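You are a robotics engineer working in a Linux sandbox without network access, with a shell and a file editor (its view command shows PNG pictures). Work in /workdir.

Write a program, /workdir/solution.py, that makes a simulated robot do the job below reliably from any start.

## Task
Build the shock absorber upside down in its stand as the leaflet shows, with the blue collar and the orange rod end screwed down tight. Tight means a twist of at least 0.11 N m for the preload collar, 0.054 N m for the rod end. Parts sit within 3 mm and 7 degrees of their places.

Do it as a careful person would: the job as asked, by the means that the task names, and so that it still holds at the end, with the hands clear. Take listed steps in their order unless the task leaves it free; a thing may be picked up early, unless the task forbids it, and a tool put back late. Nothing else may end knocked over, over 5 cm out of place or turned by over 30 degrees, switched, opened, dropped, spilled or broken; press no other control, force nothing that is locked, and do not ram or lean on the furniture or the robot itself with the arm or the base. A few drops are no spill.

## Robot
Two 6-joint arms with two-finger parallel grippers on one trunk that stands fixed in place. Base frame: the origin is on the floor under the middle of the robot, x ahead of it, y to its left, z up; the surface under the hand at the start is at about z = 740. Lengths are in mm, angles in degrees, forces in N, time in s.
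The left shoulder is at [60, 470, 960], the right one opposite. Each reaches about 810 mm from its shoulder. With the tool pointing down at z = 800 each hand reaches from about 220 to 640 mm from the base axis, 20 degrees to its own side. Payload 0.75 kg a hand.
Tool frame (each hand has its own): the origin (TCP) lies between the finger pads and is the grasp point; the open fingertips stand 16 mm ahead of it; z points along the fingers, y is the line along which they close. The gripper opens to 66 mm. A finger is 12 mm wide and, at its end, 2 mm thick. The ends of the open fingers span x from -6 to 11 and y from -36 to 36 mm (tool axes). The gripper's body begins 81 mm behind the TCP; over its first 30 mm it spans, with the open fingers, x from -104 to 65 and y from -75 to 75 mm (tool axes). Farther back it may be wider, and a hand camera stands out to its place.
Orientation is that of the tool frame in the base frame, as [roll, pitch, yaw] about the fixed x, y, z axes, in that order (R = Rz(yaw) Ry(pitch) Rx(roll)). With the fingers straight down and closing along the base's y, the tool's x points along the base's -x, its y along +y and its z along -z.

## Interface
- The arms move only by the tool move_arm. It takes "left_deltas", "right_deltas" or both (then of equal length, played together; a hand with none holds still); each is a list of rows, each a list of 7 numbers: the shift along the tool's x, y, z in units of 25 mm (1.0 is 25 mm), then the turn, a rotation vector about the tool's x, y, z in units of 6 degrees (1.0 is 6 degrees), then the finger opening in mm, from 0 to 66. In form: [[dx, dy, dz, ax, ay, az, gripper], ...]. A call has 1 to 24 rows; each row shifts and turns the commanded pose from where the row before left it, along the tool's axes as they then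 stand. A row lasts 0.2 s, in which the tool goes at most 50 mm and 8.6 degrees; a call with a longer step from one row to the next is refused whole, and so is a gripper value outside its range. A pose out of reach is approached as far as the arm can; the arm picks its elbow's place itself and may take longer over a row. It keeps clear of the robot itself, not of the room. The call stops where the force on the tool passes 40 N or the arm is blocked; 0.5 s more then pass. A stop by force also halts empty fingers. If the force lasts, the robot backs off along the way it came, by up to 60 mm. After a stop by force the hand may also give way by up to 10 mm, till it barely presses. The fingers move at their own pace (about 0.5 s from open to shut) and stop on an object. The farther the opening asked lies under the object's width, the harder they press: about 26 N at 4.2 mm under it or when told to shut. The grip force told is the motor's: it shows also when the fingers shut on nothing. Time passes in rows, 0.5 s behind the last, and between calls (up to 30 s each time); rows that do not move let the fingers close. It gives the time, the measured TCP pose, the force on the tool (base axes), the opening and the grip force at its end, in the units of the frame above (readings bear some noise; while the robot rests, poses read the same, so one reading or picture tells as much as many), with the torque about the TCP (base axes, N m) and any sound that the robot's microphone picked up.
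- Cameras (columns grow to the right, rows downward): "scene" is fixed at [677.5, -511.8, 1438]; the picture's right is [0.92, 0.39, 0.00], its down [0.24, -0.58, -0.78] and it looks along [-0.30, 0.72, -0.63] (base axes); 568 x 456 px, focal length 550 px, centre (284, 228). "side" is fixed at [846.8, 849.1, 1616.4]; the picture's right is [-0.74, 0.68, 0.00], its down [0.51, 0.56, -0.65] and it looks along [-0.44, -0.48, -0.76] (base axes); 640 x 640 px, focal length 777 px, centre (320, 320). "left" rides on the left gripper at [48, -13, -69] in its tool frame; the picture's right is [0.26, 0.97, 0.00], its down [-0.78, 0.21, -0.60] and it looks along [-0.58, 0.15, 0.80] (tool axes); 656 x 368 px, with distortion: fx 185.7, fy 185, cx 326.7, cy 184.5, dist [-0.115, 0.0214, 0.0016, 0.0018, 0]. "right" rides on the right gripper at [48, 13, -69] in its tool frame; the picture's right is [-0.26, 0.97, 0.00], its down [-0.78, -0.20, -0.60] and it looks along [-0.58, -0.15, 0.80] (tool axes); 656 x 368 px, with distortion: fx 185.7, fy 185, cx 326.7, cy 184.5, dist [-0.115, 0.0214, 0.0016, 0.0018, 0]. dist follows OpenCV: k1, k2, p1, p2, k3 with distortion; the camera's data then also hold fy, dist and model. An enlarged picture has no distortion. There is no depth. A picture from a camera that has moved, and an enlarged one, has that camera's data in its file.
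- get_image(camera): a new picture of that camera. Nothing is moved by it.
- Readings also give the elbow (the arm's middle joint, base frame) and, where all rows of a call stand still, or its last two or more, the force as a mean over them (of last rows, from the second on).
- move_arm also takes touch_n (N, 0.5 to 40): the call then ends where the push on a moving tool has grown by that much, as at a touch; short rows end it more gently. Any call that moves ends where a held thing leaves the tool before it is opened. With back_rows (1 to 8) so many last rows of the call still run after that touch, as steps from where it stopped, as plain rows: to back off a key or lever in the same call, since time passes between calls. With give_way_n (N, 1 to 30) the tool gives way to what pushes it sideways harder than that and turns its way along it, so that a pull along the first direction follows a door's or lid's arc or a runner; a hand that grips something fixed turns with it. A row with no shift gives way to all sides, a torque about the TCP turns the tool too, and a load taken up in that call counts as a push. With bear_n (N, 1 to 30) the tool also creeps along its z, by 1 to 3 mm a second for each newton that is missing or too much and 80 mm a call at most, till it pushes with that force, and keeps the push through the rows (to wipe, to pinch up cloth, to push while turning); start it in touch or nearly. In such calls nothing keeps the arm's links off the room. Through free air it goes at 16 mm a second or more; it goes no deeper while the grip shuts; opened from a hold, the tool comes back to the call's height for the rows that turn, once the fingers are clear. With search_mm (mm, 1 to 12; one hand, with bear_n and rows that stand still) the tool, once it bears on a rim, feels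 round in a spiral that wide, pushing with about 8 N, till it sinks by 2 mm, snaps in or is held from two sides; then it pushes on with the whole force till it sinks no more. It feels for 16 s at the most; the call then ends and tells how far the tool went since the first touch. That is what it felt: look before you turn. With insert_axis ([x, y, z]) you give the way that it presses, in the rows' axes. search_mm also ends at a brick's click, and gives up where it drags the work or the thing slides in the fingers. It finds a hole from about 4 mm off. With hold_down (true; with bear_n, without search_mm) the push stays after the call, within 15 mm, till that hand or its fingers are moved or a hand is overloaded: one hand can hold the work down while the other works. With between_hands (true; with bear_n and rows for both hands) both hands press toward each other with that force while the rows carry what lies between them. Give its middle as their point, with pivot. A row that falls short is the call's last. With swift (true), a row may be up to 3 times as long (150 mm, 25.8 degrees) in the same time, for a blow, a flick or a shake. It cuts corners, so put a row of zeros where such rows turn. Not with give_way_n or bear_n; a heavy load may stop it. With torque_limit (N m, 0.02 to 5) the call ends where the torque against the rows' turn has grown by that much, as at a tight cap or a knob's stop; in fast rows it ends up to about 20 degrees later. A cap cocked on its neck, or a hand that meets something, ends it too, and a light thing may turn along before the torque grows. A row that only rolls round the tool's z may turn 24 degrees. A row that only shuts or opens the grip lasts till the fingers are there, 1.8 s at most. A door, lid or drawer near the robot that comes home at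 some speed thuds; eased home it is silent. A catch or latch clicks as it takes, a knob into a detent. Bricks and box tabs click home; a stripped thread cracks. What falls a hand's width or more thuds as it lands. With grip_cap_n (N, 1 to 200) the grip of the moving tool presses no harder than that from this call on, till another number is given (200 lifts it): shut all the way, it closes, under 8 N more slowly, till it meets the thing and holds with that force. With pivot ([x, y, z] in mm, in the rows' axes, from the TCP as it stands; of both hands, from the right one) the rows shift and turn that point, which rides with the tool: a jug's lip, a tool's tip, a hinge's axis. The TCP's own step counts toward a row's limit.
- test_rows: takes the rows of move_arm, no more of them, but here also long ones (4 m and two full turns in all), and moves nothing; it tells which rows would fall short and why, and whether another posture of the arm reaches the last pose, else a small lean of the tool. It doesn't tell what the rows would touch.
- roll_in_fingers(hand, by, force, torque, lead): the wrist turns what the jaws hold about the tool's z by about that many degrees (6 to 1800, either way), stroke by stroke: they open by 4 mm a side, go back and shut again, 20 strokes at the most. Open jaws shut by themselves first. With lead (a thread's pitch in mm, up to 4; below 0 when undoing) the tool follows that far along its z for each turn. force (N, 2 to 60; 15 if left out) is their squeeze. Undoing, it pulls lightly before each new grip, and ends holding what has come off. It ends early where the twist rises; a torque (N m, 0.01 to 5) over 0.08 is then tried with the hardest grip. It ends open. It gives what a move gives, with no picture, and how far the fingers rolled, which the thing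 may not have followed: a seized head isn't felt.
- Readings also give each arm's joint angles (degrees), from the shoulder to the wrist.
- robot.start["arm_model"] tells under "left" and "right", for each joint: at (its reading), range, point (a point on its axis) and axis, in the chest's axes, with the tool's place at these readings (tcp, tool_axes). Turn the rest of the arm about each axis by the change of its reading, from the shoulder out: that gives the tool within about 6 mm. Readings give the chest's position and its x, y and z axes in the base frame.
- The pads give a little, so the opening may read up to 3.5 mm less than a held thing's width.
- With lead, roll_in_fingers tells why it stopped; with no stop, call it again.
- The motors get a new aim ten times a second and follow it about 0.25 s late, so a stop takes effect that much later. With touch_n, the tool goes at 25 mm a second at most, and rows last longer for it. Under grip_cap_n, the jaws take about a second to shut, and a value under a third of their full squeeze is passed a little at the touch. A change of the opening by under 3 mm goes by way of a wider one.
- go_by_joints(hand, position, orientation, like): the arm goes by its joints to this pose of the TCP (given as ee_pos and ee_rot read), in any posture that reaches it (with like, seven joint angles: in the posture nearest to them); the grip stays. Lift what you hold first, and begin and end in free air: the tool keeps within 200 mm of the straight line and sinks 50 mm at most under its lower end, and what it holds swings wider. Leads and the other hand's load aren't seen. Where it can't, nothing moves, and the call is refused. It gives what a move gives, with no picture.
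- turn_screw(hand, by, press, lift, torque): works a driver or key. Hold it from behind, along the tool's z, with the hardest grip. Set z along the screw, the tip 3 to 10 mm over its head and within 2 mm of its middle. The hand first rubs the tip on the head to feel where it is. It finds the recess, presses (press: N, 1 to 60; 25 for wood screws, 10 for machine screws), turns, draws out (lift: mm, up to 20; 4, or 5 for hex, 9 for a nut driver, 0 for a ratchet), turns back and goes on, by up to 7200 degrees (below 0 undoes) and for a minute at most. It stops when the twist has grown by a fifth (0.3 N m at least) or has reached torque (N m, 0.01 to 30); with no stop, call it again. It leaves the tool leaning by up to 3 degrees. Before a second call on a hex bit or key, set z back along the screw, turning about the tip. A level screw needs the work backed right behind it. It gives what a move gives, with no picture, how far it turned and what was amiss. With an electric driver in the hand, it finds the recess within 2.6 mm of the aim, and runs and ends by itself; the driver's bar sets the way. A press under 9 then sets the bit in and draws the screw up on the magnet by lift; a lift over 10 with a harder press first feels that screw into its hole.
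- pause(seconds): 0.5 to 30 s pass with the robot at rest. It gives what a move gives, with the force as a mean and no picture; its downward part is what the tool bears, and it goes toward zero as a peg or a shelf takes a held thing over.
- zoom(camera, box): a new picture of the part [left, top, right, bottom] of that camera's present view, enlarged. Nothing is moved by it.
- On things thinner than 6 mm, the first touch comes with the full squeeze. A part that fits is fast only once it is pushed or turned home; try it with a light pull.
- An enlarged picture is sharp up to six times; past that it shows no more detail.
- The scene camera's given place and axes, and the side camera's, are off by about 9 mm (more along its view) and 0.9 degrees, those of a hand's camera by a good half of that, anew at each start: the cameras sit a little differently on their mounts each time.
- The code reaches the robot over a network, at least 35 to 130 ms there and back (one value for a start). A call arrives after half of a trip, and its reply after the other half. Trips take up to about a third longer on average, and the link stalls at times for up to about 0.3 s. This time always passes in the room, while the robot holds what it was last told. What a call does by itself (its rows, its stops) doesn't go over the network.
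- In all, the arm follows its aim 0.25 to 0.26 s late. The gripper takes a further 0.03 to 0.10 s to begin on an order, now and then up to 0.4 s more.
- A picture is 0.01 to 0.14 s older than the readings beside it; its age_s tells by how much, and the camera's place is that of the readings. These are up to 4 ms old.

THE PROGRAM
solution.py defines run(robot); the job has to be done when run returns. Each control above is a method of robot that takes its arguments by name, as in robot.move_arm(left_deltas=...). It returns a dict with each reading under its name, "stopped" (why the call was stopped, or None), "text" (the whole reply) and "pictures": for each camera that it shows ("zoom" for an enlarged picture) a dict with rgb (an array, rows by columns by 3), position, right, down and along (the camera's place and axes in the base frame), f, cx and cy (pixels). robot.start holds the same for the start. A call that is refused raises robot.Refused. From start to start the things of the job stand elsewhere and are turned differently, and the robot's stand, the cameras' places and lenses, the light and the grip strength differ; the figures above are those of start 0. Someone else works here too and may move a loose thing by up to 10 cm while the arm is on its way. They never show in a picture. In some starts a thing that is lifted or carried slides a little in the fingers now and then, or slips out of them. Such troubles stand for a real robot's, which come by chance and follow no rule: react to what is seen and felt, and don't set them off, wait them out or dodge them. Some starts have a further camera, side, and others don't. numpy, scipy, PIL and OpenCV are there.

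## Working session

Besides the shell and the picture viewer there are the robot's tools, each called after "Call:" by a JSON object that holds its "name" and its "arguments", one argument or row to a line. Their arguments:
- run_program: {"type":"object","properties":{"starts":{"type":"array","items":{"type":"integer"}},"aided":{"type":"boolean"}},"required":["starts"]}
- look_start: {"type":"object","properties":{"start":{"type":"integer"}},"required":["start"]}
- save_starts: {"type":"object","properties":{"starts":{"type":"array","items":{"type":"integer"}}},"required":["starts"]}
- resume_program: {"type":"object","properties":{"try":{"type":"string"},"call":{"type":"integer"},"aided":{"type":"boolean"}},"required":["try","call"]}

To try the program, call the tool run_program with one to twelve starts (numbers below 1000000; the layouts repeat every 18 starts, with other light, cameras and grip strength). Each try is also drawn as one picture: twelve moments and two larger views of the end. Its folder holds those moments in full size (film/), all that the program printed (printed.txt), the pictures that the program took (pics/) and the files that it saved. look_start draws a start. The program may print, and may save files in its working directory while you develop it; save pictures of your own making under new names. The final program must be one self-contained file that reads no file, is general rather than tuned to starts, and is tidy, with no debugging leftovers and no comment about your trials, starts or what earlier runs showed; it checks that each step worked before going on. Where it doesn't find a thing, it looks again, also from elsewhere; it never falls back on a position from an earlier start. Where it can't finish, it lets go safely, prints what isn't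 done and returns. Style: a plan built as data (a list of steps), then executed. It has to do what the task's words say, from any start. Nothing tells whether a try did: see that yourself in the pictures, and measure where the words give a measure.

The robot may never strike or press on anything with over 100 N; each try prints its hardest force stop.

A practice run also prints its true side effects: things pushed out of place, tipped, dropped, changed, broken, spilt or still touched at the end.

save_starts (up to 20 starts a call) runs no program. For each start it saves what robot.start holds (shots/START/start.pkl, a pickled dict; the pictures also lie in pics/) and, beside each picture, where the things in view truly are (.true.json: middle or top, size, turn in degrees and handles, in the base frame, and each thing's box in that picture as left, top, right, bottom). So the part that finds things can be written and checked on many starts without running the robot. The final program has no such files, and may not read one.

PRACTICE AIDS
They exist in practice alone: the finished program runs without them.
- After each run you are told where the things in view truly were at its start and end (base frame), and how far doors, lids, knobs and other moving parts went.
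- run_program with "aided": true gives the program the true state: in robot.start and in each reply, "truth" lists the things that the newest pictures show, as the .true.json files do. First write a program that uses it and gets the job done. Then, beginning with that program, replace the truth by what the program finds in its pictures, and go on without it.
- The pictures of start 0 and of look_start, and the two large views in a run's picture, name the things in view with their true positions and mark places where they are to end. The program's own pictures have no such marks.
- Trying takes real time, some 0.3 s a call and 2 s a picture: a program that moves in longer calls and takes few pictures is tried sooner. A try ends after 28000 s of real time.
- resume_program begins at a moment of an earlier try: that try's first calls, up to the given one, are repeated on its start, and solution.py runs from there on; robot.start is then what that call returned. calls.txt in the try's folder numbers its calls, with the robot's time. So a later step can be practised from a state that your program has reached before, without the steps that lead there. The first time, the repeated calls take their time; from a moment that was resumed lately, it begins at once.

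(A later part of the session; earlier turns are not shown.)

```bash
cd /workdir; cat dev/tail.py dev/build.py dev/ed.py dev/lib.py; cat tr.py show.py
```

```text
# ======================= development only =======================
import pickle, time, traceback
np.set_printoptions(precision=1, suppress=True, linewidth=220)
cv2.setNumThreads(1)
class Log:
    def __init__(s, robot):
        s.r = robot; s.start = robot.start; s.Refused = robot.Refused; s.truth = {}; s.age = {}; s.log = []; s.ev = []; s.log.append(('start', {}, s.slim(robot.start))); s.t = 0
    def slim(s, r):
        for t in r.get('truth', []): s.truth[t['name']] = t; s.age[t['name']] = len(s.log)
        r = {k: v for k, v in r.items() if k != 'text'}
        r['pictures'] = {c: {k: (cv2.imencode('.jpg', v[..., ::-1], [1, 96, cv2.IMWRITE_JPEG_SAMPLING_FACTOR, cv2.IMWRITE_JPEG_SAMPLING_FACTOR_444])[1] if k == 'rgb' else v) for k, v in p.items()} for c, p in r.get('pictures', {}).items()}; return r
    def __getattr__(s, n):
        def f(**k):
            r = getattr(s.r, n)(**k); s.log.append((n, k, s.slim(r))); s.t = r.get('time_s', s.t)
            x = [l for l in r['text'].split('\n') if n != 'zoom' and l and not l.startswith(('left_', 'right_', 'chest', 'time_s', 'left joints', 'right joints', 'truth'))]
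            if x: say('   !!', ' / '.join(x)[:260])
            return r
        return f
def say(*a): print(f'{len(LOG.log)-1:4d}', *a)
TN = {'stand': 'shock stand', 'holder': 'shock parts holder'}
def versus(kind, pose):
    if pose is None: return 'none'
    t = LOG.truth.get(TN.get(kind.name, kind.name)); m = kind.middle(pose)
    s = f'{m} y{yaw_of(pose):.1f} t{angle_between(axis_of(pose), Z):.1f}'
    return s + (f" | err {m - t['centre']} y{t['yaw']:.0f} t{t['tilt']}{'' if LOG.age[t['name']] >= len(LOG.log)-2 else ' (old)'}" if t else '')
DEPTH = [0]
_spot, _refine, _view = spot, refine, Arm.view
def spot(view, kind, *a):
    DEPTH[0] += 1; r = _spot(view, kind, *a); DEPTH[0] -= 1; return r
def refine(view, kind, *a, **k):
    r = _refine(view, kind, *a, **k)
    if not DEPTH[0]:
        say(f'      see {kind.name} {r[0]:.2f}', versus(kind, r[1]))
        LOG.ev.append(dict(call=view.call, kind=kind.name, merit=r[0], pose=r[1], camera=view.camera, args=a, kw=k, blinds=[(next((K.name for K in (STAND, *PARTS) if K.shape is sh), view.gap), P) for sh, P in view.blinds]))
    return r
def view_(self, box):
    v = _view(self, box); v.call = len(LOG.log) - 1; v.gap = self.gap; LOG.log[-1][2]['camera'] = v.camera; LOG.log[-1][2]['tool'] = self.pose; return v
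Arm.view = view_
def trace(cls, name, after, before=None):
    f = getattr(cls, name)
    def g(self, *a, **k):
        if before: say(before(self, *a))
        r = f(self, *a, **k); x = after and after(self, r, *a)
        if x: say(x)
        return r
    setattr(cls, name, g)
TR = []
def _l(s, r, point, line, height, *a):
    x = f'      lower to {height:.1f} {r} ' + ' '.join(f'({p[0]:.1f},{p[1]:.1f},{p[2] + origin(line)[2]:.1f}|{F:.0f})' for P, F in TR for p in [carry(inverse(line) @ P, point)]); return x
_lower, _settle = Arm.lower, Arm.settle
def lower_(s, *a): TR.clear(); r = _lower(s, *a); say(_l(s, r, *a)); return r
def settle_(s, goal, point, *a):
    TR.clear(); TR.append((s.pose, 0)); _settle(s, goal, point, *a); say('      settle', *[carry(P, point) - carry(goal, point) for P, F in TR], f'ang {angle_between(axis_of(goal), axis_of(s.pose)):.1f} F{TR[-1][1]:.0f}')
Arm.lower, Arm.settle = lower_, settle_
def _s(s, r, *a):
    e = LOG.log[-1][2]; TR.append((s.pose, e[s.hand + '_contact_force'][2])); e['qc'] = s.command; e['q'] = s.reading
trace(Arm, '_send', _s)
trace(Arm, 'grip', lambda s, r, o: f'      grip {s.hand} {o:.0f} -> {s.gap}' if o == 0 else '')
TW = []
trace(Arm, 'roll', lambda s, r, *a: TW.append(f'{s.angles[5]:.0f}:{s.twist:.2f}' + ('S' if r else '')))
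def _w(s, r, arm, *a): x = f'    wind {r} gap {arm.gap} ' + ' '.join(TW); TW.clear(); return x
trace(Job, 'wind', _w)
trace(Job, 'choose_grasp', lambda s, g, k: f'    grasp {k.name} {g.cost:.1f} ' + (f'{g.arm.hand} direct={g.direct} lean {angle_between(axis_of(g.grip), -Z):.0f} q {g.arm.linkage.angles(g.place @ g.grip).round()}' if g.arm else ''))
trace(Job, 'recognise', lambda s, r, k, v: f'    recognise {k.name} {r} ' + versus(k, s.places.get(k)))
trace(Job, 'examine_shaft', lambda s, r, a: f'      shaft tip off {carry(inverse(s.bench.seated(BODY)) @ s.places[BODY], Z * 115)} ' + versus(BODY, s.places[BODY]))
trace(Job, 'examine_load', lambda s, r, a: f'      in hand {carry(a.load_pose, Z * HANDLING[a.load].hold)} axis {np.degrees(axis_of(a.load_pose)[:2])} gap {a.gap}')
trace(Job, 'travel', lambda s, r, a, g: f'    travel {a.hand} {origin(g).round()} err {origin(a.pose) - origin(g)} q {a.angles.round()}')
for _n in ('set_down', 'insert'): trace(Job, _n, None, lambda s, a, _n=_n: f'  {_n} {a.load.name}')
_perform, _run = perform, run
def perform(job, step):
    say(f'STEP {step.what}  t={LOG.t:.0f} real={time.time() - T0:.0f} cpu={time.process_time():.0f}'); r = _perform(job, step)
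    if step.action.__name__ == 'calibrate': say('offsets', *[(a.offsets * 10).round() / 10 for a in job.arms])
    return r and step.what != STOP_AFTER
def run(robot):
    global LOG, T0
    LOG = Log(robot); T0 = time.time()
    try: _run(LOG)
    except Exception: print(traceback.format_exc())
    finally: pickle.dump(LOG.log, open('log.pkl', 'wb')); pickle.dump(LOG.ev, open('ev.pkl', 'wb'))
_print = print
def print(*a):
    _print(*a, file=open('trace.txt', 'a'))
    if not str(a[0])[:4].strip().isdigit(): _print(*a)
import glob,sys
s=''.join(open(f).read() for f in sorted(glob.glob('/workdir/src/*.py')))
if len(sys.argv)<2 or sys.argv[1]!='final': s+=open('/workdir/dev/tail.py').read()+f"STOP_AFTER={sys.argv[1] if len(sys.argv)>1 else ''!r}\n"
compile(s,'s','exec');open('/workdir/solution.py','w').write(s);print(len(s.split('\n')),'lines')
def sub(f,*pairs):
    import glob
    f=glob.glob('/workdir/src/'+f+'*')[0] if '/' not in f else f
    s=open(f).read()
    for a,b in pairs:
        assert a in s,(f,a);s=s.replace(a,b)
    open(f,'w').write(s)
def block(f,start,end,new):
    import glob
    f=glob.glob('/workdir/src/'+f+'*')[0]
    s=open(f).read();a=s.index(start);b=s.index(end,a+1) if end else len(s)
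    open(f,'w').write(s[:a]+new+s[b:])
import glob,sys,pickle,time,os
sys.path.insert(0,'/workdir')
for _f in sorted(glob.glob('/workdir/src/*.py')): exec(compile(open(_f).read(),_f,'exec'))
from lg import pics
from mont import montage
np.set_printoptions(precision=2,suppress=True,linewidth=200)
def loadrun(r): return pickle.load(open(sorted(glob.glob(f'/workdir/runs/{r}/log.pkl'))[-1],'rb'))
def draw(bgr,view,items,gamma=.6,k=1,crop=None):
    im=(255*(bgr/255.)**gamma).astype(np.uint8)
    o=np.zeros(2)
    if crop is not None:
        c,h,n=crop;u=view.project(c);h=h*view.scale(c);k=n/(2*h);o=u+.5-h
        im=cv2.warpAffine(im,np.array([[k,0,(.5-o[0])*k-.5],[0,k,(.5-o[1])*k-.5]]),(n,n),flags=cv2.INTER_CUBIC)
    else: im=cv2.resize(im,None,fx=k,fy=k,interpolation=cv2.INTER_CUBIC)
    for shape,pose in items:
        tol=max(1.3,.25*view.scale(origin(pose)));e=view.edges(shape,pose,int(round(2.5*tol)));m=view.misses(e,pose)
        for u,mm,w in zip(view.project(carry(pose,e[0])),m,e[3]):
            x,y=((u+.5-o)*k).astype(int)
            if x>=0 and y>=0: im[y:y+1+(k>1.5),x:x+1+(k>1.5)]=(0,255,0) if abs(mm)<tol and w>.2 else (0,0,255)
    return im
def vec(T): return np.r_[origin(T),rotation_vector(T)]
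def mk(x): return shift(x[:3])@turn(np.array(x[3:6]))
def nominal(start,h): return inverse(read_pose(start,h))@camera_pose(start['pictures'][h])
NAMES={'stand':'shock stand','holder':'shock parts holder','body':'shock body','collar':'preload collar','bump stop':'bump stop','spring':'coil spring','seat':'spring seat','rod end':'rod end'}
def survey_views(starts=(54,55,56,57,59,62,64,65,67),hands=('left',)):
    C=pickle.load(open('/workdir/dev/cams.pkl','rb'))
    for s in starts:
        L=loadrun(f'023_start{s}')
        for h in hands:
            K=Linkage(L[0][2],h);M,x,n=C[s][h]
            for p in pics(L):
                if p['kind']=='zoom' and p['cam']==h:
                    T=K.pose(K.angles(read_pose(p['read'],h))+x);p['v']=View(p,T@M,[(fingers(p['read'][h+'_finger_gap']),T)]);p['T']=C[s]['T'];p['s']=s;p['tool']=T;yield p
def close_views(S):
    M,x=pickle.load(open('/workdir/dev/cal.pkl','rb'))[30];K=Linkage(loadrun('005_start30')[0][2],'left')
    for r,c in S.items():
        for p in pics(loadrun(f'{r:03d}_start30')):
            if p['call'] in c and p['kind']=='zoom':
                T=K.pose(K.angles(read_pose(p['read'],'left'))+x);p['v']=View(p,T@M,[(fingers(p['read']['left_finger_gap']),T)]);p['T']={t['name']:t for t in p['truth']};p['s']=r;p['tool']=T;yield p
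def true_pose(p,n):
    t=p['T'].get(NAMES[n])
    return None if t is None else shift(np.array(t['centre'])-Z*t['size'][2]/2)@turn(Z,t['yaw'])
def bary(sh,pts):
    C=np.vstack([p.corners for p in sh]);o=np.cumsum([0]+[len(p.corners) for p in sh]);E=np.vstack([p.edges+k for k,p in zip(o,sh)]);a,b=C[E[:,0]],C[E[:,1]]
    t=np.clip(((pts[:,None]-a)*(b-a)).sum(2)/(((b-a)**2).sum(1)+1e-12),0,1);d=norm(a+t[...,None]*(b-a)-pts[:,None]);k=d.argmin(1);return E[k],t[np.arange(len(k)),k][:,None]
def fit_shape(make,f0,fs,obs,slacks=(2,1.5,1,.7,.5,.4,.4)):
    """obs: list of [view,pose,spread]; returns params, poses"""
    f0=np.array(f0,float);f=f0.copy();X_=np.zeros((len(obs),6));n=len(f)
    pose=lambda i,x:obs[i][1]@mk(x*obs[i][2])
    for sl in slacks:
        sh=make(f);C0=np.vstack([p.corners for p in sh]);dC=np.array([(np.vstack([p.corners for p in make(f+.01*e)])-C0)/.01 for e in np.eye(n)]);fb=f.copy()
        O=[]
        for i,(v,P,sp) in enumerate(obs):
            w=int(max(2,round(sl*v.scale(origin(P)))));e=v.edges(sh,pose(i,X_[i]),w);O.append((e,w,*bary(sh,e[0])))
        for it in range(5):
            N=n+6*len(obs);H=np.diag(np.r_[1/np.array(fs,float)**2*np.ones(n),np.ones(N-n)]);g=H@np.r_[f-f0,X_.ravel()]
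            for i,(e,w,E,t) in enumerate(O):
                def r(y):
                    C=C0+np.tensordot(y[:n]-fb,dC,1);return obs[i][0].misses([C[E[:,0]]*(1-t)+C[E[:,1]]*t,*e[1:]],pose(i,y[n:]))
                y=np.r_[f,X_[i]];r0=r(y);J=np.array([(r(y+1e-3*d)-r0)/1e-3 for d in np.eye(n+6)]).T;W=.36*e[3]**2/((.2*w)**2+r0**2);ix=np.r_[0:n,n+6*i:n+6*i+6]
                H[np.ix_(ix,ix)]+=J.T@(W[:,None]*J);g[ix]+=J.T@(W*r0)
            d=-np.linalg.solve(H,g);f=f+d[:n];X_+=d[n:].reshape(-1,6)
    return f,[pose(i,X_[i]) for i in range(len(obs))]
import json,glob,pickle,os
names=["shock stand","shock parts holder","shock body","bump stop","coil spring","spring seat","preload collar","rod end"]
def truth(s):
    T={}
    for d in os.listdir('/workdir/shots'):
        if int(d)%18==s%18:
            for f in glob.glob(f'/workdir/shots/{d}/pics/*.true.json'):
                for t in json.load(open(f))['things']: T[t['name']]=t
    return T
import sys
from lg import *
from mont import montage
run=sorted(glob.glob(f'runs/{sys.argv[1]}*/log.pkl'))[-1] if not sys.argv[1].endswith('/') else f'runs/{sys.argv[1]}log.pkl'
P=[p for p in pics(pickle.load(open(run,'rb'))) if p['call']>0]
cols,w=int(sys.argv[2]),int(sys.argv[3])
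if len(sys.argv)>4: P=eval('P['+sys.argv[4]+']') if ':' in sys.argv[4] else [p for p in P if p['call'] in eval('['+sys.argv[4]+']')]
print(run,len(P))
montage([p['bgr'] for p in P],cols,w,'v/a.jpg',[f"{p['call']} {p['cam']}" for p in P])
```

Call:
{"name": "run_program", "arguments": {
  "starts": [30,3,7],
  "aided": true
}}

```text
start 30: the program ran to its end; ended at 216 s after 111 calls; force stops 0; side effects: none; picture: runs/024_start30/film.png
truly, at the start (base frame, mm): shock stand middle [455.0, 183.0, 755.0], turned -172.0 degrees; shock body middle [478.0, 29.0, 804.0], turned -91.0 degrees; bump stop middle [333.0, 49.0, 745.0], turned -152.0 degrees; coil spring middle [314.0, -24.0, 772.0], turned -140.0 degrees; spring seat middle [389.0, -69.0, 752.0], turned -27.0 degrees; preload collar middle [362.0, 112.0, 744.0], turned -65.0 degrees; rod end middle [508.0, 90.0, 753.0], turned 162.0 degrees; shock parts holder middle [446.0, -20.0, 751.0], turned -91.0 degrees; throttle lever middle [590.0, -71.0, 796.0], slid to -0.0 (shut -22.0, open 22.0); transmitter power switch middle [578.0, -108.0, 780.0], turned to -12.0 degrees (shut -12.0, open 12.0); steering wheel middle [596.0, -155.0, 789.0], turned to -0.0 degrees (shut -35.0, open 35.0); transmitter battery middle [613.0, -105.0, 786.0], turned -86.0 degrees; radio transmitter middle [607.0, -114.0, 788.0], turned -86.0 degrees; lamp board jig middle [585.0, 40.0, 749.0], turned -90.0 degrees; leaflet middle [392.0, 552.0, 873.0], turned -88.0 degrees; soldering iron middle [652.0, -265.0, 788.0], turned -90.0 degrees
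truly, at the end (base frame, mm): shock stand middle [455.0, 183.0, 755.0], turned -172.0 degrees; shock body middle [478.0, 29.0, 804.0], turned -91.0 degrees; bump stop middle [333.0, 49.0, 745.0], turned -152.0 degrees; coil spring middle [314.0, -24.0, 772.0], turned -140.0 degrees; spring seat middle [389.0, -69.0, 752.0], turned -27.0 degrees; preload collar middle [362.0, 112.0, 744.0], turned -65.0 degrees; rod end middle [508.0, 90.0, 753.0], turned 162.0 degrees; steering wheel middle [596.0, -155.0, 789.0], turned to -0.0 degrees (shut -35.0, open 35.0); transmitter power switch middle [578.0, -108.0, 780.0], turned to -12.0 degrees (shut -12.0, open 12.0); throttle lever middle [590.0, -71.0, 796.0], slid to -0.0 (shut -22.0, open 22.0); transmitter battery middle [613.0, -105.0, 786.0], turned -86.0 degrees; radio transmitter middle [607.0, -114.0, 788.0], turned -86.0 degrees; soldering iron middle [652.0, -265.0, 788.0], turned -90.0 degrees; leaflet middle [392.0, 552.0, 873.0], turned -88.0 degrees; shock parts holder middle [446.0, -20.0, 751.0], turned -91.0 degrees; iron cord middle [534.0, -325.0, 748.0]
truly, parts that move: throttle lever slides from -22 (shut) to 22 (open) mm: -0 at the start, -0 to -0 on the way, -0 at the end; transmitter power switch turns from -12 (shut) to 12 (open) degrees: -12 at the start, -12 to -12 on the way, -12 at the end; steering wheel turns from -35 (shut) to 35 (open) degrees: -0 at the start, -0 to -0 on the way, -0 at the end; temperature dial turns from 0 (shut) to 240 (open) degrees: 0 at the start, 0 to 0 on the way, 0 at the end; left tow shackle turns from 0 (shut) to 100 (open) degrees: 0 at the start, 0 to 0 on the way, 0 at the end; soldering station switch turns from -12 (shut) to 12 (open) degrees: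 -12 at the start, -12 to -12 on the way, -12 at the end; right tow shackle turns from 0 (shut) to 100 (open) degrees: 0 at the start, 0 to 0 on the way, 0 at the end; left front truck wheel turns from 0 (shut) to 360 (open) degrees: 0 at the start, 0 to 0 on the way, 0 at the end
calibrate cameras and arms: the right camera saw too little of the stand and the holder
calibrate cameras and arms: the right camera saw too little of the stand and the holder
Not done: calibrate cameras and arms; find the things; bring the stand within reach; put the shock body into the stand; put the preload collar on; screw the preload collar tight; put the bump stop on; put the coil spring on; put the spring seat on; put the rod end on; screw the rod end tight; take the hands clear

start 3: the program ran to its end; ended at 1332 s after 564 calls; force stops 0; side effects: sh collar is still touched; picture: runs/024_start3/film.png
truly, at the start (base frame, mm): shock stand middle [375.0, 115.0, 755.0], turned 62.0 degrees; shock body middle [389.0, -75.0, 804.0], turned -80.0 degrees; bump stop middle [462.0, -5.0, 745.0], turned 61.0 degrees; coil spring middle [388.0, 14.0, 772.0], turned 71.0 degrees; spring seat middle [469.0, -85.0, 746.0], turned 104.0 degrees; preload collar middle [312.0, -207.0, 748.0], turned 169.0 degrees; rod end middle [252.0, 11.0, 753.0], turned 57.0 degrees; leaflet middle [360.0, 445.0, 873.0], turned -89.0 degrees; shock parts holder middle [366.0, -130.0, 751.0], turned -80.0 degrees; spare tailgate middle [543.0, 214.0, 745.0], turned -101.0 degrees; throttle lever middle [540.0, -221.0, 796.0], slid to -0.0 (shut -22.0, open 22.0); transmitter power switch middle [528.0, -258.0, 780.0], turned to -12.0 degrees (shut -12.0, open 12.0); roof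 hatch middle [543.0, 363.0, 744.0], turned -73.0 degrees; lamp board jig middle [535.0, -110.0, 749.0], turned -90.0 degrees; transmitter battery middle [563.0, -255.0, 786.0], turned -86.0 degrees; steering wheel middle [546.0, -305.0, 789.0], turned to -0.0 degrees (shut -35.0, open 35.0)
truly, at the end (base frame, mm): 
truly, parts that move: throttle lever slides from -22 (shut) to 22 (open) mm: -0 at the start, -0 to -0 on the way, -0 at the end; transmitter power switch turns from -12 (shut) to 12 (open) degrees: -12 at the start, -12 to -12 on the way, -12 at the end; steering wheel turns from -35 (shut) to 35 (open) degrees: -0 at the start, -0 to -0 on the way, -0 at the end; temperature dial turns from 0 (shut) to 240 (open) degrees: 0 at the start, 0 to 0 on the way, 0 at the end; left tow shackle turns from 0 (shut) to 100 (open) degrees: 0 at the start, 0 to 0 on the way, 0 at the end; right tow shackle turns from 0 (shut) to 100 (open) degrees: 0 at the start, 0 to 0 on the way, 0 at the end; vice crank turns from 0 (shut) to 6750 (open) degrees: 0 at the start, 0 to 0 on the way, 0 at the end; left front truck wheel turns from 0 (shut) to 360 (open) degrees: 0 at the start, 0 to 0 on the way, 0 at the end
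put the preload collar on: the preload collar is not where it was
put the preload collar on: the preload collar is not where it was
put the preload collar on: cannot find the preload collar
put the preload collar on: cannot find the preload collar
put the preload collar on: cannot find the preload collar
Not done: put the preload collar on; screw the preload collar tight; put the bump stop on; put the coil spring on; put the spring seat on; put the rod end on; screw the rod end tight; take the hands clear

start 7: the program ran to its end; ended at 877 s after 560 calls; force stops 0; side effects: none; picture: runs/024_start7/film.png
truly, at the start (base frame, mm): shock stand middle [467.0, 225.0, 755.0], turned 9.0 degrees; shock body middle [462.0, 42.0, 804.0], turned -90.0 degrees; bump stop middle [502.0, -26.0, 745.0], turned 53.0 degrees; coil spring middle [324.0, 85.0, 772.0], turned 108.0 degrees; spring seat middle [380.0, -72.0, 752.0], turned 132.0 degrees; preload collar middle [438.0, 129.0, 744.0], turned 80.0 degrees; rod end middle [329.0, -8.0, 753.0], turned -117.0 degrees; shock parts holder middle [430.0, -8.0, 751.0], turned -90.0 degrees; throttle lever middle [590.0, -71.0, 796.0], slid to -0.0 (shut -22.0, open 22.0); transmitter power switch middle [578.0, -108.0, 780.0], turned to -12.0 degrees (shut -12.0, open 12.0); steering wheel middle [596.0, -155.0, 789.0], turned to -0.0 degrees (shut -35.0, open 35.0); transmitter battery middle [613.0, -105.0, 786.0], turned -86.0 degrees; radio transmitter middle [607.0, -114.0, 788.0], turned -86.0 degrees; lamp board jig middle [585.0, 40.0, 749.0], turned -90.0 degrees; spare hood middle [611.0, 200.0, 744.0], turned -77.0 degrees; soldering iron middle [652.0, -265.0, 788.0], turned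 -90.0 degrees
truly, at the end (base frame, mm): shock stand middle [465.0, 225.0, 755.0], turned 6.0 degrees; shock body middle [465.0, 225.0, 813.0], turned 6.0 degrees; bump stop middle [465.0, 225.0, 832.0], turned 135.0 degrees; coil spring middle [466.0, 225.0, 821.0], turned 135.0 degrees; spring seat middle [465.0, 225.0, 855.0], turned 143.0 degrees; preload collar middle [465.0, 225.0, 785.0], turned 96.0 degrees; rod end middle [329.0, -8.0, 753.0], turned -117.0 degrees; left tow shackle middle [372.0, -510.0, 827.0], turned to 0.0 degrees (shut 0.0, open 100.0); right tow shackle middle [428.0, -510.0, 827.0], turned to 0.0 degrees (shut 0.0, open 100.0); temperature dial middle [462.0, -452.0, 816.0], turned to 0.0 degrees (shut 0.0, open 240.0); spare hood middle [611.0, 200.0, 744.0], turned -77.0 degrees; shock parts holder middle [425.0, -9.0, 751.0], turned -90.0 degrees; tie rod middle [388.0, -573.0, 806.0], slid to 0.0 (shut -8.0, open 8.0); lamp board jig middle [585.0, 40.0, 749.0], turned -90.0 degrees; soldering station switch middle [444.0, -404.0, 762.0], turned to -12.0 degrees (shut -12.0, open 12.0); sandpaper sheet middle [383.0, -446.0, 741.0], its own corners [[406.0, -394.0, 740.0], [327.0, -436.0, 740.0], [360.0, -498.0, 740.0], [439.0, -456.0, 740.0]], 100% lying open
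truly, parts that move: throttle lever slides from -22 (shut) to 22 (open) mm: -0 at the start, -0 to -0 on the way, -0 at the end; transmitter power switch turns from -12 (shut) to 12 (open) degrees: -12 at the start, -12 to -12 on the way, -12 at the end; steering wheel turns from -35 (shut) to 35 (open) degrees: -0 at the start, -0 to -0 on the way, -0 at the end; temperature dial turns from 0 (shut) to 240 (open) degrees: 0 at the start, 0 to 0 on the way, 0 at the end; left tow shackle turns from 0 (shut) to 100 (open) degrees: 0 at the start, 0 to 0 on the way, 0 at the end; soldering station switch turns from -12 (shut) to 12 (open) degrees: -12 at the start, -12 to -12 on the way, -12 at the end; right tow shackle turns from 0 (shut) to 100 (open) degrees: 0 at the start, 0 to 0 on the way, 0 at the end; tie rod slides from -8 (shut) to 8 (open) mm: 0 at the start, 0 to 0 on the way, 0 at the end
DOUBT preload collar
DOUBT preload collar
DOUBT preload collar
DOUBT preload collar
put the spring seat on: the stand is not where it was
put the spring seat on: the spring seat is not where it was
put the spring seat on: no hand can get at the spring seat
put the spring seat on: no hand can get at the spring seat
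put the spring seat on: no hand can get at the spring seat
Not done: put the spring seat on; put the rod end on; screw the rod end tight; take the hands clear
```

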